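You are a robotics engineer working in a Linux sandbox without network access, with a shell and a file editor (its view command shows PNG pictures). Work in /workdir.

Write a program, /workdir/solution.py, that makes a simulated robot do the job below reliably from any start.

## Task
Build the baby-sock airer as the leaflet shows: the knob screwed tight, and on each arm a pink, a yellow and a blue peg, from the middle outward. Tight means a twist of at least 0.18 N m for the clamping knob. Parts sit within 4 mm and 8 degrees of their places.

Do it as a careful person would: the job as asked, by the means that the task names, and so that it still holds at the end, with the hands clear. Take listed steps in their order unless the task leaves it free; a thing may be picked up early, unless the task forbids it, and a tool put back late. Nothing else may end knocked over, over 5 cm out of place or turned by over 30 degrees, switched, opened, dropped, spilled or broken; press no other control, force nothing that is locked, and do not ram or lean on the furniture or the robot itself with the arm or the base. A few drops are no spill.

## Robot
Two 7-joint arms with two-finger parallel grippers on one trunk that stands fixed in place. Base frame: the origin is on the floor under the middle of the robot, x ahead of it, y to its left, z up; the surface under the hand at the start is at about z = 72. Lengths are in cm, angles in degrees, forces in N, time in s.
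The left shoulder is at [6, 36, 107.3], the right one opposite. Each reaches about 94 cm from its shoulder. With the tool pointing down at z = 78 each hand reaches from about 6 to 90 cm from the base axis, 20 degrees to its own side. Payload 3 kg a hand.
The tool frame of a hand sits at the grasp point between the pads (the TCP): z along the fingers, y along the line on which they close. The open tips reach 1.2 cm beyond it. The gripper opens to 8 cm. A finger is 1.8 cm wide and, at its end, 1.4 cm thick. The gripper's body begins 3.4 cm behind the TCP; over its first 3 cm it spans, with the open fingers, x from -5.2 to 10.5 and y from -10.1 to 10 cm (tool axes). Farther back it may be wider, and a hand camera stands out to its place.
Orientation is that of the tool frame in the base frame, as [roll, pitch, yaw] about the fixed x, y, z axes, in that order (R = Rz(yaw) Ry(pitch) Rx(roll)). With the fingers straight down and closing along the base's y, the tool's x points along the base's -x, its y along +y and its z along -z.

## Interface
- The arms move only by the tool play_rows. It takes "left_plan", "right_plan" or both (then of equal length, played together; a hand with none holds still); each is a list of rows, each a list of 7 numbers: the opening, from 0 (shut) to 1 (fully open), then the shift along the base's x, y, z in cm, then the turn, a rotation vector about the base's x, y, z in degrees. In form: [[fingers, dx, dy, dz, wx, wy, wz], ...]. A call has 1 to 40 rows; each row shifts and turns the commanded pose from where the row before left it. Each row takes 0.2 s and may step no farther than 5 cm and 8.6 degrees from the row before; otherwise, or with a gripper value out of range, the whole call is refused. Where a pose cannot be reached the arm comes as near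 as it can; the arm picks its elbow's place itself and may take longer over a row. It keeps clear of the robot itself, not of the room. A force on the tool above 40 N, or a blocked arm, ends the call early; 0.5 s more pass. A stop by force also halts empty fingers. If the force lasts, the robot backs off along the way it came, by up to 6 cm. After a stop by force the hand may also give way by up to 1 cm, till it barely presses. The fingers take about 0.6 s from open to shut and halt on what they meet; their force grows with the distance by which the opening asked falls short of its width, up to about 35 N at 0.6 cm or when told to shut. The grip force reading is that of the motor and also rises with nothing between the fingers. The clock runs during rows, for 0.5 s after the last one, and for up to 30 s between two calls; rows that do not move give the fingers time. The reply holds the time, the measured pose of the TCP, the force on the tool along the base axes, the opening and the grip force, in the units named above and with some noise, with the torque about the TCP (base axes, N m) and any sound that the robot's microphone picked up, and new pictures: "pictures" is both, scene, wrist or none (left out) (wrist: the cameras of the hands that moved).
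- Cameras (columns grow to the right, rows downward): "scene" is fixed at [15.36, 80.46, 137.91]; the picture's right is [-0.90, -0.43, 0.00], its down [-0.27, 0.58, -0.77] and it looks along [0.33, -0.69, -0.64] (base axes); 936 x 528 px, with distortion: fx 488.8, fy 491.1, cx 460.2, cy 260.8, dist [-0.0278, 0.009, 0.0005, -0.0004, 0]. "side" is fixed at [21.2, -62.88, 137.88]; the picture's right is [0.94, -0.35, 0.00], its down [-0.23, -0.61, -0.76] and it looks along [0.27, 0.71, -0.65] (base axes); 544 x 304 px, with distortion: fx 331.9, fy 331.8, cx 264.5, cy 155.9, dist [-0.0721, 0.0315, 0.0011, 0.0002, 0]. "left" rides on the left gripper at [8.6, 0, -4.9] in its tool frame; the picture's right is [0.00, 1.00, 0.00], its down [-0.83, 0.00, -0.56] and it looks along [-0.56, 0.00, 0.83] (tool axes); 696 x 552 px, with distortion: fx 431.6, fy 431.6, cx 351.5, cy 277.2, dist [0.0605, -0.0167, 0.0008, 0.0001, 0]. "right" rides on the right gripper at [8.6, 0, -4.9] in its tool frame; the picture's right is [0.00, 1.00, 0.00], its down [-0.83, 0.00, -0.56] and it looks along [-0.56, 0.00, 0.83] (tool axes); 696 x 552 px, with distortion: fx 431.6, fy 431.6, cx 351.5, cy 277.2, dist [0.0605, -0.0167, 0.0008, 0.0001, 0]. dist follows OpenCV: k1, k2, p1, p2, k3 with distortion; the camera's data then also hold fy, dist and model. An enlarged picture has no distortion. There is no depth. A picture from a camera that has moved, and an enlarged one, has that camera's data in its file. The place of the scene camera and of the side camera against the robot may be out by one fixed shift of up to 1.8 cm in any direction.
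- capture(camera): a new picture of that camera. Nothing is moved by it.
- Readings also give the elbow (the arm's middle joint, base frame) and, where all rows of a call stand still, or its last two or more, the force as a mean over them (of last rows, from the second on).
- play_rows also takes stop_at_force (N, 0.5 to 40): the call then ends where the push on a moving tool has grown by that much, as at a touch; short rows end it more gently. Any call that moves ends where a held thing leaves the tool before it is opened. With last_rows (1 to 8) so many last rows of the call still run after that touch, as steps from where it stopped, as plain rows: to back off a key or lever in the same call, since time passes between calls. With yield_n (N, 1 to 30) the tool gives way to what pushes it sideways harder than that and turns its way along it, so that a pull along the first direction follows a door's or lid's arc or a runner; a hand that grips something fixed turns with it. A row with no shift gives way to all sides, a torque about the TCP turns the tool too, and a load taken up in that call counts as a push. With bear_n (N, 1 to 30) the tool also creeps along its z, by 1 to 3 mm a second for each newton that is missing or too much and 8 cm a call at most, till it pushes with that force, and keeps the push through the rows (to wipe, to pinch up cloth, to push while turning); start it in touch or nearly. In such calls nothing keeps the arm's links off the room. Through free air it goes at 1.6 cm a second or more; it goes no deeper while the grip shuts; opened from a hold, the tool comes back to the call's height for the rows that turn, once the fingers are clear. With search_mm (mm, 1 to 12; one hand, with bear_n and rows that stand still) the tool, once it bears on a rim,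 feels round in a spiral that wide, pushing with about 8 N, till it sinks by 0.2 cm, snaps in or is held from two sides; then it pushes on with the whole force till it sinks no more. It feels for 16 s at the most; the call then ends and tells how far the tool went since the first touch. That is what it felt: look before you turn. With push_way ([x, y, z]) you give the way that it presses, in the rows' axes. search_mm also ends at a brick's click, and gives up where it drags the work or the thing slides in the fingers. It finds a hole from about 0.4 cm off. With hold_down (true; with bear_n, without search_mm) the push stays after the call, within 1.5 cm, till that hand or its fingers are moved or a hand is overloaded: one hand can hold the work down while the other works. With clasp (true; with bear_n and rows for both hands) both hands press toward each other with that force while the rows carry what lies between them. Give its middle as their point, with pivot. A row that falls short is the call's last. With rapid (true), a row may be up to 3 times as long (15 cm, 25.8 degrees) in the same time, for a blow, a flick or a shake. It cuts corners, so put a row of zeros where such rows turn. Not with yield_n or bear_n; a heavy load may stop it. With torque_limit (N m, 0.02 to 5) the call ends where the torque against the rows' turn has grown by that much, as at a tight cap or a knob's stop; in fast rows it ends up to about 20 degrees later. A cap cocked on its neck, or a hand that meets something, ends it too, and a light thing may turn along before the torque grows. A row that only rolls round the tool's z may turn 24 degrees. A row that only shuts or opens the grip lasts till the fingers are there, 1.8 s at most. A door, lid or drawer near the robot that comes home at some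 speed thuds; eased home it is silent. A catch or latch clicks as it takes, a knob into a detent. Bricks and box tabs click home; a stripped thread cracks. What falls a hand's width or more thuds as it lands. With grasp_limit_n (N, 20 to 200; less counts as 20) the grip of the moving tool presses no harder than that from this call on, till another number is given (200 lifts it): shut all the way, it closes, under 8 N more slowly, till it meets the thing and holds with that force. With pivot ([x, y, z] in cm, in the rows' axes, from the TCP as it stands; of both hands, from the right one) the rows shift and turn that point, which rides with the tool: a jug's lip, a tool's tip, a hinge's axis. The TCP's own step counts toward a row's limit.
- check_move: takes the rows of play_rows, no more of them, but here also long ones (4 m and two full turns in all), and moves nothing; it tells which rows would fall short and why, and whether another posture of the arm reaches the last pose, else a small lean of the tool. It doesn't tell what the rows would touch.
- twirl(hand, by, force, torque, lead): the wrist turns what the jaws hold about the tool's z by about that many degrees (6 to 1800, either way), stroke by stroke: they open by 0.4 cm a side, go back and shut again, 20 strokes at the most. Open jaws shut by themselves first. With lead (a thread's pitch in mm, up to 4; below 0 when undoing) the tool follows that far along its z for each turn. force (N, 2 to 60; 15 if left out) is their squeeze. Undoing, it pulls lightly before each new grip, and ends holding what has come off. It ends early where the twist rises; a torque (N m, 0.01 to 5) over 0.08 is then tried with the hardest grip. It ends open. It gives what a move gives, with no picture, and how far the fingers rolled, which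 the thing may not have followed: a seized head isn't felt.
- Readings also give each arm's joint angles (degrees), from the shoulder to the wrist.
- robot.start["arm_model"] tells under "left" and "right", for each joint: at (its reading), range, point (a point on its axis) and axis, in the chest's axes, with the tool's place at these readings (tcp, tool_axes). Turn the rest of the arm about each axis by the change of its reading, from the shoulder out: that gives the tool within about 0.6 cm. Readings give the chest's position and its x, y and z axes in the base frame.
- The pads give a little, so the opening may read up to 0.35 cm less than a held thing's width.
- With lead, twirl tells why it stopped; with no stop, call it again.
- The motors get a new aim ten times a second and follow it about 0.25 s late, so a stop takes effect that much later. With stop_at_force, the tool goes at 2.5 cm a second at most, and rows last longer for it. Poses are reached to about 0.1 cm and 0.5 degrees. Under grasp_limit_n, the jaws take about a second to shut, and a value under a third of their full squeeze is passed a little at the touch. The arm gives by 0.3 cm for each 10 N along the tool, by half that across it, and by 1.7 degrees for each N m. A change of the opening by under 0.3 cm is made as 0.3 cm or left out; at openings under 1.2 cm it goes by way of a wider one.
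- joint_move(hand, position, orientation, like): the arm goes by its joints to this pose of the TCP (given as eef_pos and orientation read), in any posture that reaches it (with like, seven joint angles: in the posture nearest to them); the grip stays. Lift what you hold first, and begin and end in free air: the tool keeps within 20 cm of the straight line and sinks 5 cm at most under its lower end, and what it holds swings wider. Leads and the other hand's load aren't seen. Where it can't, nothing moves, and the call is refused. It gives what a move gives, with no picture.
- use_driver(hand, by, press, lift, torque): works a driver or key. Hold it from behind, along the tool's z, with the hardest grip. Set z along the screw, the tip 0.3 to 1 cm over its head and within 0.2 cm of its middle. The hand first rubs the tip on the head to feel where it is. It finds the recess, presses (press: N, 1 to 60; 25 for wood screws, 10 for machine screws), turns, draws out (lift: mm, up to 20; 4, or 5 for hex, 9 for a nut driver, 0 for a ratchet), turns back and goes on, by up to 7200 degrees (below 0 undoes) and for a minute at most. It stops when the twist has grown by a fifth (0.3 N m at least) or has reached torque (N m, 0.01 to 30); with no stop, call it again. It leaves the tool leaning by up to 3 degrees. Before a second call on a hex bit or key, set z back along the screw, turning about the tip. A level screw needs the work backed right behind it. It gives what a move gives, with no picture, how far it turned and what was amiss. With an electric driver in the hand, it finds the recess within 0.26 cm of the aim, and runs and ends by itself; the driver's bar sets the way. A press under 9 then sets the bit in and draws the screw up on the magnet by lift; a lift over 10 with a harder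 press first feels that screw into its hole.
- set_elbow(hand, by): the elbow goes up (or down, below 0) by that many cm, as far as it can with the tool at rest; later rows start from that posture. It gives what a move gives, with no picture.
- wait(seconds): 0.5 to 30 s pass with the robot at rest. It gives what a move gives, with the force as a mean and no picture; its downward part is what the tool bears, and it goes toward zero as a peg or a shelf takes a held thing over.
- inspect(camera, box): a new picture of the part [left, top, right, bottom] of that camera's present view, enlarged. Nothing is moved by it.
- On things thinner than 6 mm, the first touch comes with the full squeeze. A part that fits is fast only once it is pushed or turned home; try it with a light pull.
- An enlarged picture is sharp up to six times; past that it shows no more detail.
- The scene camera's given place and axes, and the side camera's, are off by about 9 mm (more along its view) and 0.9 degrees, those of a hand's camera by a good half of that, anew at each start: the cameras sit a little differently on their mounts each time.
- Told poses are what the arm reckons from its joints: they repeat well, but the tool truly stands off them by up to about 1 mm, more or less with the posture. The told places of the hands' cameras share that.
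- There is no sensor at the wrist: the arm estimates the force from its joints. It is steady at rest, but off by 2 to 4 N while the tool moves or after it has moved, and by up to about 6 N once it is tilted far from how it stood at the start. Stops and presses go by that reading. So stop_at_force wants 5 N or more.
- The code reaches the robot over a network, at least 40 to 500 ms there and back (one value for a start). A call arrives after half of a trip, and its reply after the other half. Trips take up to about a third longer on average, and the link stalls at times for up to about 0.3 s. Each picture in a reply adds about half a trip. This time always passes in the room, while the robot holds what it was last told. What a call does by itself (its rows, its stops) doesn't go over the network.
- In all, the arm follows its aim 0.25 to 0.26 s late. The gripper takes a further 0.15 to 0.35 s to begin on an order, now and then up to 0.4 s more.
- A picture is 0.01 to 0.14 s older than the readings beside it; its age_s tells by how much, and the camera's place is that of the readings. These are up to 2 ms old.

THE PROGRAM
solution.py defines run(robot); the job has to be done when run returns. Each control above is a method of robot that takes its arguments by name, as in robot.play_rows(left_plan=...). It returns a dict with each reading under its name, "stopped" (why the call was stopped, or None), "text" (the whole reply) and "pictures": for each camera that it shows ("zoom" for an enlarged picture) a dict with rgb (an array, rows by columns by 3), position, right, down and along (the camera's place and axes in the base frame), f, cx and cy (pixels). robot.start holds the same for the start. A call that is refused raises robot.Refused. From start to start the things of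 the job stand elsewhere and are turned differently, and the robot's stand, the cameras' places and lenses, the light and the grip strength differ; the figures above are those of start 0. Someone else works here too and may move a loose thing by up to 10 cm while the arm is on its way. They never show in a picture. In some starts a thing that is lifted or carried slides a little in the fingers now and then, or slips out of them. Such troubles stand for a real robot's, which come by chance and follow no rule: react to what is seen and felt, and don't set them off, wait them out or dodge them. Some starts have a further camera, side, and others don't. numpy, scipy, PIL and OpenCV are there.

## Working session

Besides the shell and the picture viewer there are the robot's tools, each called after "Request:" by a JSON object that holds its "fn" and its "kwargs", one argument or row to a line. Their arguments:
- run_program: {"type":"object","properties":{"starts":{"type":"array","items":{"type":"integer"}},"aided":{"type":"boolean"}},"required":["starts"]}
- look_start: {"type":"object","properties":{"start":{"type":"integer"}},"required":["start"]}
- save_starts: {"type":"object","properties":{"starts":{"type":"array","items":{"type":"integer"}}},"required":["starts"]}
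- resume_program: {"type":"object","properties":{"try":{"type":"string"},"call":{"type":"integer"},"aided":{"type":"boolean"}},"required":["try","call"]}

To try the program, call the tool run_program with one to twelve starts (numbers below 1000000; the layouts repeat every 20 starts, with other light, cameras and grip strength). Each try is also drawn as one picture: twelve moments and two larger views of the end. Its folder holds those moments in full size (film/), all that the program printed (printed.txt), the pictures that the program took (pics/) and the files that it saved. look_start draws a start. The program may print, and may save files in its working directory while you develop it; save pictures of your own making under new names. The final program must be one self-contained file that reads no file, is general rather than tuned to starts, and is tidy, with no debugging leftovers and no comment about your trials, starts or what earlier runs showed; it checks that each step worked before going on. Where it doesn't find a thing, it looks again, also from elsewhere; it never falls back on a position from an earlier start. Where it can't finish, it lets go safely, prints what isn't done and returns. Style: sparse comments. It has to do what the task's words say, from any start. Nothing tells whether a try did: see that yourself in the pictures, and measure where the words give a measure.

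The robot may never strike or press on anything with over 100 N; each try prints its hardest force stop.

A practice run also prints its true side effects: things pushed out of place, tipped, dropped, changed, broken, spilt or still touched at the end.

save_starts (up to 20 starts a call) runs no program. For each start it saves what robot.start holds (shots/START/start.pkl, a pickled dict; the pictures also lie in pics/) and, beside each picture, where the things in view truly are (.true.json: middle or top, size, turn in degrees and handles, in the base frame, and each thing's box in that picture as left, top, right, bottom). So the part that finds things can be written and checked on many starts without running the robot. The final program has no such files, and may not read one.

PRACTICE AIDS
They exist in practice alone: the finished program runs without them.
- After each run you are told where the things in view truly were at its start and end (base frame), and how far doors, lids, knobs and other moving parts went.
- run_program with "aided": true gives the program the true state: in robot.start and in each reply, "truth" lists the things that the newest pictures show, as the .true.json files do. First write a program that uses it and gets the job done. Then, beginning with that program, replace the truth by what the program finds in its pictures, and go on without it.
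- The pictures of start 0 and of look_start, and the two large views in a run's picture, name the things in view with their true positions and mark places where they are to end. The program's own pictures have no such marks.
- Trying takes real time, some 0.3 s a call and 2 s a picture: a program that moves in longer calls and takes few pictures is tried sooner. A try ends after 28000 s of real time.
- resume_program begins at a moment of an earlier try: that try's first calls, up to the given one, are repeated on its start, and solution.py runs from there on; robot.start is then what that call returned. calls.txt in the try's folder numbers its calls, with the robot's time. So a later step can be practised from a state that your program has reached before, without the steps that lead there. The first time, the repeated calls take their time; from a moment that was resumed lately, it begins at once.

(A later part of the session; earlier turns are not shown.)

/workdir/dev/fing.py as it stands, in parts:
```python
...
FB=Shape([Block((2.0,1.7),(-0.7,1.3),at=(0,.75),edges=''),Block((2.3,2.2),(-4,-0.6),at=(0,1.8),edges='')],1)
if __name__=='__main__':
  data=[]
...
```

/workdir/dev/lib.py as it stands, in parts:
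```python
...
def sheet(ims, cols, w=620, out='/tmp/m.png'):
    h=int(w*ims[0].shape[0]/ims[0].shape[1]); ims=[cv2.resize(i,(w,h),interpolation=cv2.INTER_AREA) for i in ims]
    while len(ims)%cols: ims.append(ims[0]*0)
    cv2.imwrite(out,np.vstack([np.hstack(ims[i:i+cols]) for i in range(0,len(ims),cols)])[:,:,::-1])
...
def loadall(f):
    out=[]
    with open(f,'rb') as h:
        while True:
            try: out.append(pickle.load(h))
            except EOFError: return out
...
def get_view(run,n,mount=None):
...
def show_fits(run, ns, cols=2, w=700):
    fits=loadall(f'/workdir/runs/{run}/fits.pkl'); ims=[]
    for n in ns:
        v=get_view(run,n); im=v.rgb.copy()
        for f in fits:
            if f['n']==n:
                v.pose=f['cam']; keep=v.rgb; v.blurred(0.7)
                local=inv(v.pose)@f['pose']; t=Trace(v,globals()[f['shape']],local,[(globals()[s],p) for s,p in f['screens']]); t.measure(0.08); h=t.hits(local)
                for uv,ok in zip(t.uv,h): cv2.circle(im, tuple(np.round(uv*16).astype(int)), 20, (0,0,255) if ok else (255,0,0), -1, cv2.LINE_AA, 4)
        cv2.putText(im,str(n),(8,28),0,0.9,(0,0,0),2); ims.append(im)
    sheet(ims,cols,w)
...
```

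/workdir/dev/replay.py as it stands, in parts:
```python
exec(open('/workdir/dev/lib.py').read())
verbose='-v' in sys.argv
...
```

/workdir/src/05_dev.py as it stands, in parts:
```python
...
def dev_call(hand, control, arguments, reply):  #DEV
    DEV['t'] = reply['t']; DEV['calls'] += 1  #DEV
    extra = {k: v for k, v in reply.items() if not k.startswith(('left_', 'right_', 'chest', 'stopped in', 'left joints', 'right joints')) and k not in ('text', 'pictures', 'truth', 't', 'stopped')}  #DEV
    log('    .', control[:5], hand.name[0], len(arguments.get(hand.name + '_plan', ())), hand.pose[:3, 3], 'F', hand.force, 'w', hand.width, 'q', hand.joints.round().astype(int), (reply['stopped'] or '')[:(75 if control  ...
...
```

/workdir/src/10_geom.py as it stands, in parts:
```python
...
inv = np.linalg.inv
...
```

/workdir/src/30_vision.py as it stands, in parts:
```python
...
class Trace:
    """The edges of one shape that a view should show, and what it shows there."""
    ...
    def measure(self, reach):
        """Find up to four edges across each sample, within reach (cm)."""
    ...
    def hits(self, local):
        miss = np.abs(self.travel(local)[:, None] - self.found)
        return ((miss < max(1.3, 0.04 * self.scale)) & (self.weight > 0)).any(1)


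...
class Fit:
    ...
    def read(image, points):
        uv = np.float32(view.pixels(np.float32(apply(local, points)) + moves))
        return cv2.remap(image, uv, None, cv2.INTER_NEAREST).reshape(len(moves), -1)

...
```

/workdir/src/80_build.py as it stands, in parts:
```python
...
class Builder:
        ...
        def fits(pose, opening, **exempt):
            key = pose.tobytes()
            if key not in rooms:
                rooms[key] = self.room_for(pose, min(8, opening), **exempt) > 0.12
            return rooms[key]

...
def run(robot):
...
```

```bash
cd /workdir && f(){ grep '^\[' $1 | sed "s/{'stops so far': '[^']*',\?//" | sed -n '/twirl/,$p' | cut -c1-260; }; f runs/009_start0/log.txt | grep -vE '^\[[0-9 ]*\] [-0-9., ]*\]?$' | sed -n '3,14p'; f runs/009_start0/log.txt | tail -22 | cut -c1-170; for s in 18 2; do f runs/009_start$s/log.txt | grep twirl; done;  f runs/009_start18/log.txt | tail -4;  f runs/009_start2/log.txt | grep -E 'fit|lower' | tail -13| cut -c1-170
```

```text
[115 305]     . twirl l 0 [46.91  9.07 91.49] F [ 0.9 -0.7  0.6] w 4.44 q [ 20   4  13 140  -5  36 -14]   'fingers rolled': 720.0, 'strokes': 6}
[116 305]   fit 116 arm share 0.70 of 169 moved [-0.5   0.07  0.11 -0.82  0.38 -1.51] at [43.99  1.85 87.07]
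[117 359]     . twirl l 0 [46.78  8.9  91.39] F [ 0.3 -1.2 -0.1] w 4.22 q [ 18   4  16 140  -6  35 -12]   'fingers rolled': 720.0, 'strokes': 6}
[118 359]   fit 118 arm share 0.73 of 146 moved [-0.05  0.11  0.07 -1.64  2.07  0.82] at [44.45  1.89 87.03]
[119 372]     . twirl l 0 [46.75  8.95 91.41] F [0.6 0.1 0.7] w 4.22 q [ 17   4  17 140  -6  35 -22] the twist at the wrist rose to the torque asked for  'fingers rolled': 2.0, 'strokes': 2}
[119 372]  [-0.13, -0.16, 0.05]
[120 372]   fit 120 arm share 0.83 of 96 moved [-0.09  0.4   0.11  0.83  0.51  1.26] at [44.4   2.18 87.07]
[121 373]     . play_ l 1 [46.75  8.95 91.41] F [0.6 0.  0.6] w 3.85 q [ 17   4  17 140  -6  35 -22]  }
[122 375]     . play_ l 4 [46.74  8.96 95.41] F [ 0.2 -0.7  0.4] w 3.85 q [ 17  -1  17 138  -3  41 -24]  }
[123 375]   fit 123 knob share 0.86 of 195 moved [ 0.02 -0.05  0.02  0.32  0.22  0.26] at [47.    9.15 90.05]
[123 375]   seated [ 0.03 -0.04  0.02  0.22  0.31  0.26] 0.86
[123 375] ===== pink peg
[210 516]     . play_ l 1 [43.68  1.08 96.74] F [-0.2 -1.   0.9] w 2.0 q [ 23   2  20 133   0  44 -70]  }
[210 516]   line up [-0.02 -0.02  6.29]
[211 521]     . play_ l 20 [43.63  0.88 91.5 ] F [-0.6 -2.   1.9] w 2.0 q [ 24   8  19 135  -4  36 -67] stopped in row 19 (left hand): the force on the tool changed by as
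[211 521]   lower [-0.13 -0.09  1.05] [-0.6 -2.   1.9]
[212 522]     . play_ l 5 [43.63  0.92 91.52] F [-0.2 -2.4  2.5] w 2.0 q [ 24   8  19 135  -4  37 -66] stopped in row 4 (left hand): the force on the tool changed by as m
[212 522]   lower [-0.05 -0.03  1.07] [-0.2 -2.4  2.5]
[213 524]     . play_ l 8 [43.66  1.27 97.02] F [ 0.5 -0.4 -0.1] w 2.0 q [ 23   1  20 133   0  44 -70]  }
[214 524]   fit 214 yellow peg share 0.91 of 167 moved [ 0.    0.    0.   -0.05  0.04 -0.02] at [43.65  1.17 93.35]
[214 524]   fit 214 arm share 0.95 of 132 moved [ 0.04  0.1   0.07 -0.44  0.11  0.08] at [44.2   2.34 87.56]
[215 525]     . play_ l 1 [43.68  1.19 96.78] F [ 1.2 -0.7 -0.2] w 2.0 q [ 23   2  20 133   0  44 -70]  }
[215 525]   line up [-0.05  0.02  6.25]
[216 526]     . play_ l 1 [43.73  1.29 96.78] F [ 1.  -0.5 -0.5] w 2.0 q [ 23   2  20 134   0  44 -70]  }
[216 526]   line up [0.05 0.   6.26]
[217 526]     . play_ l 1 [43.71  1.2  96.66] F [ 1.  -0.8 -0.6] w 2.0 q [ 23   2  20 134   0  44 -70]  }
[217 526]   line up [-0.03 -0.02  6.13]
[218 531]     . play_ l 20 [43.64  1.09 91.64] F [ 0.4 -1.1  0.4] w 2.0 q [ 23   8  19 135  -3  36 -68] stopped in row 18 (left hand): the force on the tool changed by as
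[218 531]   lower [-0.1  -0.02  1.11] [ 0.4 -1.1  0.4]
[219 532]     . play_ l 5 [43.71  1.15 91.68] F [ 0.4 -1.9  1.6] w 2.0 q [ 23   8  19 135  -3  36 -68] stopped in row 4 (left hand): the force on the tool changed by as m
[219 532]   lower [-0.01 -0.04  1.15] [ 0.4 -1.9  1.6]
[220 534]     . play_ l 8 [43.69  1.42 97.06] F [ 0.5 -0.8  0.3] w 2.0 q [ 23   1  20 133   0  44 -70]  }
[220 534] SETBACK the yellow peg does not go in
[220 534] Not finished: the yellow peg does not go in
[105 266]     . twirl l 0 [55.3  25.83 91.45] F [-0.6  0.2  0.8] w 4.24 q [  7   7   5 136   0  38 -53]  {'fingers rolled': 720.0, 'strokes': 6}
[107 319]     . twirl l 0 [55.43 25.86 91.22] F [1.6 0.  0. ] w 4.24 q [  4   8   8 135   0  39 -53]  {'fingers rolled': 720.0, 'strokes': 6}
[109 372]     . twirl l 0 [55.61 25.9  90.98] F [-1.7  1.  -0.2] w 4.24 q [  2   8   9 135   0  39 -53]  {'fingers rolled': 720.0, 'strokes': 6}
[111 385]     . twirl l 0 [55.63 25.92 90.98] F [ 0.3 -2.1  1.6] w 4.24 q [  1   8  10 135  -1  38 -70] the twist at the wrist rose to the torque asked for {'fingers rolled': 12.0, 'strokes': 2}
[114 265]     . twirl l 0 [45.75 -2.78 91.3 ] F [-0.9 -0.3 -0.5] w 4.49 q [  12   16   32  126  -13   41 -179]  {'fingers rolled': 720.0, 'strokes': 5}
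[116 317]     . twirl l 0 [45.81 -2.72 90.81] F [0.7 1.1 0.1] w 4.49 q [  -4   22   48  125  -22   42 -174]  {'fingers rolled': 720.0, 'strokes': 5}
[118 369]     . twirl l 0 [45.89 -2.54 90.43] F [-0.5  0.4  0.5] w 4.46 q [  -8   24   53  125  -27   43 -171]  {'fingers rolled': 720.0, 'strokes': 5}
[120 382]     . twirl l 0 [45.87 -2.55 90.43] F [ 0.1  0.5 -0.9] w 4.46 q [ -11   26   55  125  -29   43 -181] the twist at the wrist rose to the torque asked for {'fingers rolled': 3.0, 'strokes': 2}
[163 478]     . play_ l 4 [51.12 28.68 97.16] F [-1.4 -1.3 -0.5] w 2.04 q [ 15  -6  -6 142  -2  46 -24]  
[164 478]   fit 164 pink peg share 0.50 of 167 moved [-0.04  0.06  0.01  0.65  0.38  0.03] at [50.96 28.78 93.38]
[164 478] SETBACK the pink peg has moved in the fingers
[164 478] Not finished: the pink peg has moved in the fingers
[127 395]   fit 127 pink peg share 0.65 of 52 moved [ 0.02  0.31 -0.01 -0.    0.    0.  ] at [ 32.06 -28.96  76.5 ]
[131 405]   fit 131 pink peg share 0.91 of 171 moved [-0.02  0.07 -0.04 -0.06 -0.39  0.08] at [42.47  1.87 93.16]
[131 405]   fit 131 arm share 0.97 of 127 moved [-0.21 -0.1   0.02  0.79 -0.32 -1.82] at [41.05  3.08 87.35]
[135 412]   lower [ 0.04 -0.11  1.38] [-0.1  0.5  0.2]
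[136 414]   lower [0.04 0.01 1.38] [-1.4  0.1  0.8]
[138 416]   fit 138 pink peg share 0.86 of 172 moved [-0.02  0.02 -0.01  0.27  0.1   0.06] at [42.27  1.54 93.2 ]
[138 416]   fit 138 arm share 0.98 of 133 moved [-0.12 -0.07  0.02  0.24 -0.14  0.82] at [40.92  3.01 87.37]
[142 423]   lower [-0.02 -0.07  1.38] [-1.2 -0.4 -0.5]
[143 425]   lower [ 0.04 -0.    1.38] [-2.  -0.5  1. ]
[145 427]   fit 145 pink peg share 0.83 of 172 moved [-0.01  0.01 -0.    0.2   0.08 -0.  ] at [42.1   1.57 93.22]
[145 427]   fit 145 arm share 0.97 of 137 moved [-0.09 -0.07  0.02  0.28 -0.06  1.16] at [40.84  2.95 87.4 ]
[147 433]   lower [ 0.   -0.06  1.38] [-0.5  0.5  0.7]
[148 434]   lower [0.11 0.03 1.36] [ 0.1  0.5 -0.4]
```

```bash
cd /workdir && cat > dev/sf.py <<'E'
exec(open('/workdir/dev/lib.py').read())
def draw_fits(run,n):
    v=get_view(run,n); im=v.rgb.copy()
    for f in loadall(f'/workdir/runs/{run}/fits.pkl'):
        if f['n']==n and '-raw' not in sys.argv:
            v.pose=f['cam']; local=inv(v.pose)@f['pose']; t=Trace(v,globals()[f['shape']],local,[(globals()[s],p) for s,p in f['screens']]); t.measure(0.08); h=t.hits(local)
            for uv,ok in zip(t.uv,h): cv2.circle(im, tuple(np.round(uv*16).astype(int)), 22, (0,0,255) if ok else (255,0,0), -1, cv2.LINE_AA, 4)
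    cv2.putText(im,f'{run.split("start")[1]}:{n}',(8,32),0,1,(0,0,0),2); return im
if __name__=='__main__':
  ims=[]
  for a in sys.argv[1:]:
    if 'start' in a: run=a
    elif a!='-raw': ims.append(draw_fits(run,int(a)))
  sheet(ims,1 if len(ims)==1 else 2 if len(ims) in (2,4) else 3,640 if len(ims) in (1,2,4) else 500)
E
sed -i "s/'stopped in', 'left joints'/'stopped in', 'stops so', 'left joints'/" src/05_dev.py
python3 dev/sf.py 009_start2 127 131 121 009_start18 164 009_start0 214 120;  grep '^\[' runs/009_start18/log.txt | tail -22 | cut -c1-150 | head -18
```

```text
[153 459]   fit 153 pink peg share 0.98 of 54 moved [ 0.01 -0.04  0.07 -0.69 -0.48  0.13] at [59.93 22.6  86.66]
[153 459]   seated [-0.   -0.02  0.07 -0.3  -0.78  0.12] 0.98
[153 459] ===== pink peg
[153 459] choose pink peg left 1.22 lean 0 0 yaw 0 short 0
[154 462]     . play_ l 11 [ 42.68 -20.27  84.17] F [-0.3  0.4  0.4] w 3.56 q [ 46  39  12  98 -10  44 -24]  
[155 462]   fit 155 pink peg share 1.00 of 52 moved [ 0.05  0.08  0.02 -0.   -0.   -0.  ] at [ 42.82 -20.2   76.4 ]
[156 465]     . play_ l 10 [ 42.79 -20.18  80.2 ] F [1.6 2.3 1.4] w 3.56 q [ 47  43  11  98 -11  40 -23]  
[156 465]   grasp miss [ 0.03 -0.02 -0.03  0.22 -0.29 -0.07]
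[157 466]     . play_ l 1 [ 42.8  -20.18  80.22] F [1.6 2.4 1.2] w 2.04 q [ 46  43  11  98 -11  40 -23]  
[158 472]     . play_ l 24 [51.02 28.55 97.34] F [ 2.2 -0.8  0. ] w 2.04 q [ 15  -7  -6 142  -2  47 -24]  
[159 472]   fit 159 pink peg share 0.87 of 167 moved [ 0.   -0.    0.04  0.12  0.09  0.03] at [50.89 28.63 93.6 ]
[159 472]   fit 159 arm share 0.55 of 130 moved [ 0.11  0.14 -0.06 -0.08 -0.01 -0.64] at [49.32 29.96 87.65]
[160 473]     . play_ l 1 [51.21 28.69 96.94] F [-0.7  0.1  0.4] w 2.04 q [ 15  -6  -6 142  -1  46 -25]  
[160 473]   line up [-0.02  0.    6.35]
[161 475]     . play_ l 20 [51.13 28.64 96.22] F [ 0.4 -0.5  2.2] w 2.04 q [ 15  -5  -6 142  -2  45 -25] stopped in row 6 (left hand): the force on th
[161 475]   lower [-0.02  0.02  5.62] [ 0.4 -0.5  2.2]
[162 477]     . play_ l 17 [51.2  28.63 96.04] F [-0.1  1.5  1.7] w 2.04 q [ 15  -5  -6 142  -2  45 -24] stopped in row 3 (left hand): the force on th
[162 477]   lower [-0.07 -0.01  5.45] [-0.1  1.5  1.7]
```

View /tmp/m.png

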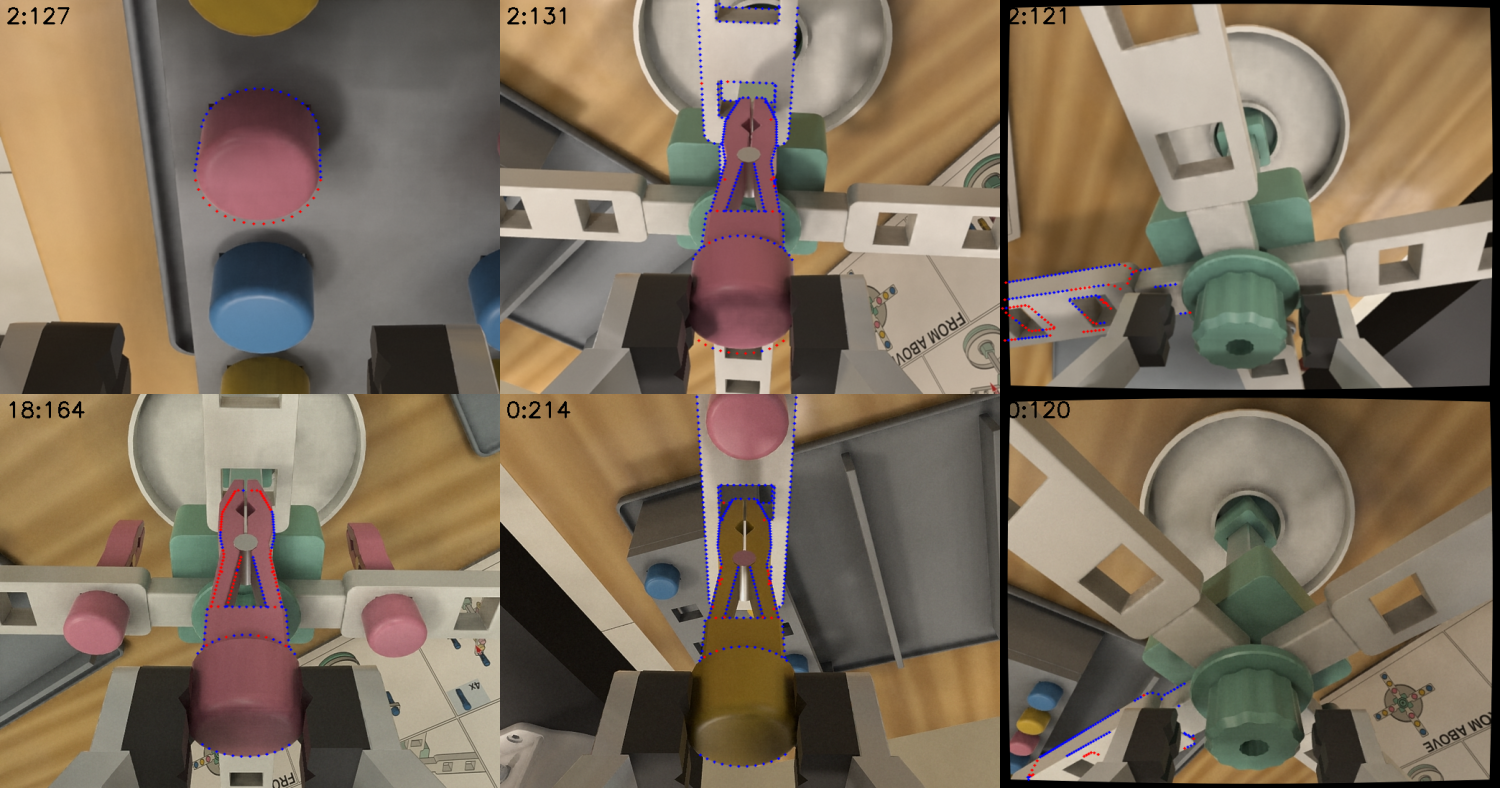

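```bash
cd /workdir; wc -l src/*.py; cat src/00_head.py src/05_dev.py src/10_geom.py src/20_shapes.py
```

```text
   13 src/00_head.py
   20 src/05_dev.py
   53 src/10_geom.py
  202 src/20_shapes.py
  250 src/30_vision.py
   67 src/40_kin.py
  149 src/50_hand.py
   78 src/60_parts.py
  212 src/70_world.py
  520 src/80_build.py
 1564 total
"""Builds the baby-sock airer: dish, mast, hub, four arms, knob, twelve pegs.

Every part is located by fitting a model of its edges to pictures of the hand
cameras. Lengths are in cm and angles in degrees; poses are 4 x 4 matrices.
"""
import itertools
from collections import namedtuple

import cv2
import numpy as np
from scipy.optimize import linear_sum_assignment
from scipy.spatial.transform import Rotation

import pickle, time, os  #DEV
np.set_printoptions(precision=2, suppress=True, linewidth=200)  #DEV
DEV = dict(n=0, t=0, calls=0, file=None, t0=time.time(), on=True)  #DEV
def log(*a):  #DEV
    if not DEV['on']: return print(*a)  #DEV
    DEV['file'] = DEV['file'] or open('log.txt', 'w')  #DEV
    print(f"[{DEV['calls']} {DEV['t']:.0f}]", *a, file=DEV['file'], flush=True)  #DEV
def dev_call(hand, control, arguments, reply):  #DEV
    DEV['t'] = reply['t']; DEV['calls'] += 1  #DEV
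    extra = {k: v for k, v in reply.items() if not k.startswith(('left_', 'right_', 'chest', 'stopped in', 'stops so', 'left joints', 'right joints')) and k not in ('text', 'pictures', 'truth', 't', 'stopped')}  #DEV
    log('    .', control[:5], hand.name[0], len(arguments.get(hand.name + '_plan', ())), hand.pose[:3, 3], 'F', hand.force, 'w', hand.width, 'q', hand.joints.round().astype(int), (reply['stopped'] or '')[:(75 if control == 'play_rows' else 300)], extra or '')  #DEV
def dev_look(hand, view, picture):  #DEV
    DEV['calls'] += 1; view.n = DEV['calls']  #DEV
    pickle.dump(dict(pic={k: v for k, v in picture.items() if k != 'rgb'}, mount=hand.mount, width=hand.width, hand=hand.name, wood=hand.wood, n=view.n), open('views.pkl', 'ab'))  #DEV
def shape_name(s): return [k for k, v in globals().items() if v is s and k.isupper()][0]  #DEV
def dev_fit(view, name, shape, pose, result, screens):  #DEV
    log('  fit', getattr(view, 'n', 0), name, 'share %.2f of %d' % (result.share, result.count), 'moved', np.r_[apply(result.pose, shape.middle) - apply(pose, shape.middle), gap(pose, result.pose)[3:]], 'at', apply(result.pose, shape.middle))  #DEV
    if DEV['on']: pickle.dump(dict(n=view.n, name=name, shape=shape_name(shape), start=pose, pose=result.pose, cam=view.pose, screens=[(shape_name(s), p) for s, p in [*view.fingers, *screens]]), open('fits.pkl', 'ab'))  #DEV
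def dev_end(builder):  #DEV
    print('real time', round(time.time() - DEV['t0']))  #DEV

# ---------------------------------------------------------------- geometry

EX, EY, EZ = np.eye(3)
norm = np.linalg.norm
inv = np.linalg.inv


def unit(v):
    return v / (norm(v, axis=-1, keepdims=True) + 1e-12)


def shift(x=0.0, y=0.0, z=0.0):
    pose = np.eye(4)
    pose[:3, 3] = x, y, z
    return pose


def turn(x=0.0, y=0.0, z=0.0):
    pose = np.eye(4)
    pose[:3, :3] = cv2.Rodrigues(np.radians([x, y, z], dtype=float))[0]
    return pose


def apply(pose, points):
    return np.asarray(points, float) @ pose[:3, :3].T + pose[:3, 3]


def nudge(pose, step, pivot=None):
    """Shift a pose by step[:3] and turn it by step[3:] about the pivot."""
    pivot = pose[:3, 3] if pivot is None else pivot
    move = turn(*step[3:6])
    move[:3, 3] = pivot + step[:3] - move[:3, :3] @ pivot
    return move @ pose


def gap(pose, goal):
    """The step that nudges pose to goal."""
    spin = Rotation.from_matrix(goal[:3, :3] @ pose[:3, :3].T)
    return np.r_[goal[:3, 3] - pose[:3, 3], spin.as_rotvec(degrees=True)]


def yaw_of(pose):
    return np.degrees(np.arctan2(pose[1, 0], pose[0, 0]))


def tilt_of(pose):
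    return np.degrees(np.arccos(np.clip(pose[2, 2], -1, 1)))


def wrap(angle, period=360.0):
    return (angle + period / 2) % period - period / 2


# ------------------------------------------------------------ part models

class Block:
    """An upright box with rounded (or cut) corners, and holes through it."""

    def __init__(self, size, z, at=(0, 0), corner=0.0, cut=False, fillet=0.0,
                 bevel=(0.0, 0.0), holes=(), edges="tbs"):
        self.half = np.broadcast_to(size, 2) / 2.0
        self.z, self.at = z, np.array(at, float)
        self.corner, self.cut, self.fillet, self.bevel = corner, cut, fillet, bevel
        self.holes, self.drawn = holes, edges
        self.low = np.r_[self.at - self.half, z[0]]
        self.high = np.r_[self.at + self.half, z[1]]

    def flat_distance(self, p):
        x = np.abs(p[..., 0] - self.at[0]) - self.half[0]
        y = np.abs(p[..., 1] - self.at[1]) - self.half[1]
        if self.cut:
            return np.maximum(np.maximum(x, y), (x + y + self.corner) * 0.707)
        x, y = x + self.corner, y + self.corner
        outer = np.hypot(np.maximum(x, 0), np.maximum(y, 0))
        return outer + np.minimum(np.maximum(x, y), 0) - self.corner

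    def distance(self, p):
        flat = self.flat_distance(p)
        d = flat
        for beyond, bevel in zip((self.z[0] - p[..., 2], p[..., 2] - self.z[1]), self.bevel):
            d = np.maximum(d, np.maximum(beyond, (flat + beyond + bevel + self.fillet) * 0.707))
        for hole in self.holes:
            d = np.maximum(d, -hole.flat_distance(p))
        return d

    def outline(self, inset, spacing):
        radius = 0.0 if self.cut else max(self.corner - inset, 0.0)
        trim = self.corner if self.cut else radius
        half = np.r_[self.half - inset, 0]
        for n, t in ((EX, EY), (EY, -EX), (-EX, -EY), (-EY, EX)):
            reach = abs(half @ t) - trim
            for s in spread(-reach, reach, spacing):
                yield half * n + s * t, n
            for s in spread(0, radius * np.pi / 2, spacing):
                m = n * np.cos(s / radius) + t * np.sin(s / radius)
                yield (half - radius) * (n + t) + radius * m, m

    def edges(self, spacing, side=1):
        """Edge samples: point, the two faces' normals, rounding radius."""
        base, r = np.r_[self.at, 0], self.fillet
        for name, z, up, bevel in zip("bt", self.z, (-EZ, EZ), self.bevel):
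            if name not in self.drawn:
                continue
            for p, n in self.outline(r, spacing):
                face = unit(n + up) if bevel else up
                yield [*(base + p + z * EZ - (r + bevel) * up), *(side * n), *face, r]
            if bevel:
                for p, n in self.outline(bevel, spacing):
                    yield [*(base + p + z * EZ), *unit(n + up), *up, 0]
        if "s" in self.drawn:
            half, c = np.r_[self.half, 0], self.corner
            heights = spread(self.z[0] + r + self.bevel[0], self.z[1] - r - self.bevel[1], spacing)
            for z, n, t in itertools.product(heights, (EX, -EX), (EY, -EY)):
                p = base + half * (n + t) + z * EZ
                if self.cut:
                    yield [*(p - c * t), *n, *unit(n + t), 0]
                    yield [*(p - c * n), *t, *unit(n + t), 0]
                else:
                    yield [*(p - c * (n + t)), *n, *t, c]
        for hole in self.holes:
            yield from hole.edges(spacing, -1)


def spread(a, b, spacing):
    count = int((b - a) / spacing + 0.37)
    return a + (np.arange(count) + 0.5) * (b - a) / max(count, 1)


def disc(diameter, z, **options):
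    return Block(diameter, z, corner=diameter / 2, **options)


class Shape:
    def __init__(self, blocks, spacing, lines=()):
        self.blocks = blocks
        rows = [row for block in blocks for row in block.edges(spacing)] + list(lines)
        rows = np.reshape(rows, (-1, 10))
        self.points, self.face_a, self.face_b = rows[:, :3], rows[:, 3:6], rows[:, 6:9]
        self.radius = rows[:, 9]
        self.along = unit(np.cross(self.face_a, self.face_b))
        self.low = np.min([b.low for b in blocks], axis=0)
        self.high = np.max([b.high for b in blocks], axis=0)
        self.middle = (self.low + self.high) / 2
        self.corners = np.array(list(itertools.product(*zip(self.low, self.high))))
        grid = np.array(list(itertools.product(*np.linspace(self.low, self.high, 15).T)))
        self.inner = grid[self.distance(grid) < -0.11]
        self.probes = self.inner[np.arange(len(self.inner)) * 0.618034 % 1 < 40 / (len(self.inner) + 1)]

    def distance(self, points):
        return np.min([b.distance(points) for b in self.blocks], axis=0)

    def hides(self, points, eye):
        rays = unit(eye - points) + 1e-9
        hidden = np.zeros(len(points), bool)
        steps = np.linspace(0.03, 0.97, 14)
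        for block in self.blocks:
            a, b = (block.low - points) / rays, (block.high - points) / rays
            near = np.maximum(np.minimum(a, b).max(1), 0.02)
            far = np.minimum(np.maximum(a, b).min(1), norm(eye - points, axis=1))
            hit = np.flatnonzero((far > near) & ~hidden)
            if len(hit):
                t = near[hit, None] + (far - near)[hit, None] * steps
                probes = points[hit, None] + t[..., None] * rays[hit, None]
                hidden[hit] = (block.distance(probes) < -0.012).any(1)
        return hidden

    def contour(self, eye):
        """Where each edge sample appears from the eye, and whether it faces it."""
        sight = eye - self.points
        a, b = (sight * self.face_a).sum(1), (sight * self.face_b).sum(1)
        rim = (a > self.radius) != (b > self.radius)
        crease = (a > self.radius) & (b > self.radius) & (self.radius < 0.08)
        middle = unit(self.face_a + self.face_b)
        across = unit(np.cross(self.along, sight))
        across *= np.sign((across * middle).sum(1))[:, None]
        out = np.where(rim[:, None], across, middle)
        return self.points + self.radius[:, None] * out, rim | crease


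def stroke(a, b, face_a, face_b, spacing):
    a, b = np.array(a, float), np.array(b, float)
    return [[*(a + s * unit(b - a)), *face_a, *face_b, 0] for s in spread(0, norm(b - a), spacing)]


def peg_shape():
    outer = [(0.78, -1.12), (0.57, -2.85), (0.71, -3.6), (0.71, -4.65), (0.36, -5.8), (0.05, -5.8)]
    sides = list(zip(outer, outer[1:])) + [((0.14, -2.85), (0.44, -1.12))]
    lines = []
    for ((y0, z0), (y1, z1)), x, s in itertools.product(sides, (0.6, -0.6), (1, -1)):
        out = unit(np.array([0, s * (z0 - z1), y1 - y0]))
        lines += stroke((x, s * y0, z0), (x, s * y1, z1), np.sign(x) * EX, out, 0.12)
    for s in (1, -1):
        lines += stroke((-0.6, s * 0.36, -5.8), (0.6, s * 0.36, -5.8), (0, s * 0.96, -0.29), -EZ, 0.12)
    return Shape([disc(2.2, (0, 1.3), edges="s", fillet=0.2),
                  disc(2.2, (0.7, 1.3), edges="t", fillet=0.25),
                  disc(2.2, (0, 0.5), edges="b"),
                  Block((1.3, 1.7), (-1.12, 0), edges="bs"),
                  Block((1.2, 1.3), (-2.2, -1.12), edges=""),
                  Block((1.2, 1.1), (-5.1, -2.2), edges=""),
                  Block((1.2, 1.4), (-4.65, -3.6), edges=""),
                  Block((1.2, 0.7), (-5.8, -5.1), edges="")], 0.15, lines)


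TRAY_FLOOR, RAIL_TOP, RACK_TOP = 0.5, 2.9, 6.7
FOOT_TOP, SOCKET_FLOOR, SOCKET_TOP = 1.6, 1.6, 4.6
COLLAR_TOP, SPIGOT_TOP, STUD_TOP = 12.07, 15.15, 16.7
HUB_TOP, MORTISE, ARM_TOP = 2.2, 2.0, 0.98
SLOTS = {"pink": 3.65, "yellow": 7.05, "blue": 10.45}

FOOT = Shape([disc(14.4, (0, 1.33), fillet=0.2, edges="t"),
              Block(3.2, (FOOT_TOP, SOCKET_TOP), corner=0.3, fillet=0.03,
                    holes=[Block(1.88, (FOOT_TOP, SOCKET_TOP), edges="t")])], 0.2)
DISH = Shape([disc(15.03, (0.33, 1.77), edges="ts", holes=[disc(14.41, (0.33, 1.77), edges="t")]),
              disc(5.4, (0.33, 0.97), edges="t", holes=[disc(4.79, (0, 0.97), edges="tb")]),
              disc(14.4, (0, 0.33), edges="", holes=[disc(4.79, (0, 0.33), edges="")])], 0.35)
MAST = Shape([Block(1.8, (0, 11.57), corner=0.1, cut=True, bevel=(0.15, 0), edges="bs"),
              Block(2.6, (11.57, COLLAR_TOP), corner=0.28, cut=True),
              Block(1.4, (COLLAR_TOP, SPIGOT_TOP), corner=0.08, cut=True, bevel=(0, 0.17), edges="ts"),
              disc(0.8, (SPIGOT_TOP, STUD_TOP), bevel=(0, 0.1), edges="ts")], 0.25)
HUB = Shape([Block(5.9, (0, HUB_TOP), corner=0.5, fillet=0.03,
                   holes=[Block(1.48, (0, HUB_TOP), edges="tb")]
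                   + [Block(1.26, (0, HUB_TOP), at=MORTISE * a[:2], edges="tb") for a in (EX, EY, -EX, -EY)])], 0.2)
KNOB = Shape([disc(4.2, (0, 0.34), fillet=0.05),
              disc(2.94, (0.34, 2.18), bevel=(0, 0.2), edges="ts", holes=[disc(0.87, (0, 2.18), edges="t")])], 0.17)
ARM = Shape([Block(1.12, (-2, 0), bevel=(0.15, 0), edges="bs"),
             Block((2.7, 1.8), (0, ARM_TOP), at=(0.5, 0), corner=0.05, fillet=0.05),
             Block((10.2, 2.8), (0, ARM_TOP), at=(6.95, 0), corner=0.45, fillet=0.03,
                   holes=[Block((1.38, 1.78), (0, ARM_TOP), at=(x, 0), edges="tb") for x in SLOTS.values()])], 0.2)
PEG = peg_shape()

RACK = Shape([Block((9.0, 24.6), (RACK_TOP - 0.8, RACK_TOP), edges="t")]
             + [Block((9.0, 0.6), (0, RACK_TOP - 0.8), at=(0, y), edges="") for y in (-12, 12)]
             + [Block((0.6, 23), (0, RAIL_TOP - 0.03), at=(x, 0), edges="") for x in (10.9, 20.5)], 0.4)
RACK_SLOTS = list(itertools.product((-2.8, 2.8), range(-10, 11, 4)))
FULL_RACK = Shape(RACK.blocks[:1] + [disc(2.2, (RACK_TOP, RACK_TOP + 1.3), at=slot, fillet=0.05, edges="t")
                                     for slot in RACK_SLOTS], 0.4)
FINGER = Shape([Block((2.0, 1.65), (-0.7, 1.15), at=(0, 0.72), edges=""),
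                Block((2.4, 2.0), (-4.0, -0.6), at=(0, 1.8), edges="")], 1)


def finger_marks():
    """The crisp lines of the finger that stands on the tool's +y side."""
    lines = [((0.905, 0.95, 0.8), (0.915, 0.95, -0.5), EX, EY),
             ((0.91, 1.435, 0.7), (0.91, 1.445, -0.5), EX, EY),
             ((0.75, 0.81, -0.616), (-0.72, 0.81, -0.616), -EZ, EY),
             ((-0.83, 0.72, -0.59), (-0.83, 0.08, -0.577), -EZ, -EX),
             ((0.83, 0.1, 0.997), (0.843, 1.33, 1.015), EX, EZ)]
    return [Shape([Block(0.1, (0, 0.1), edges="")], 1,
                  [row for line in lines for row in stroke(*(np.array(line) * [1, side, 1]), 0.07)])
            for side in (1, -1)]


FINGER_MARKS = finger_marks()
```

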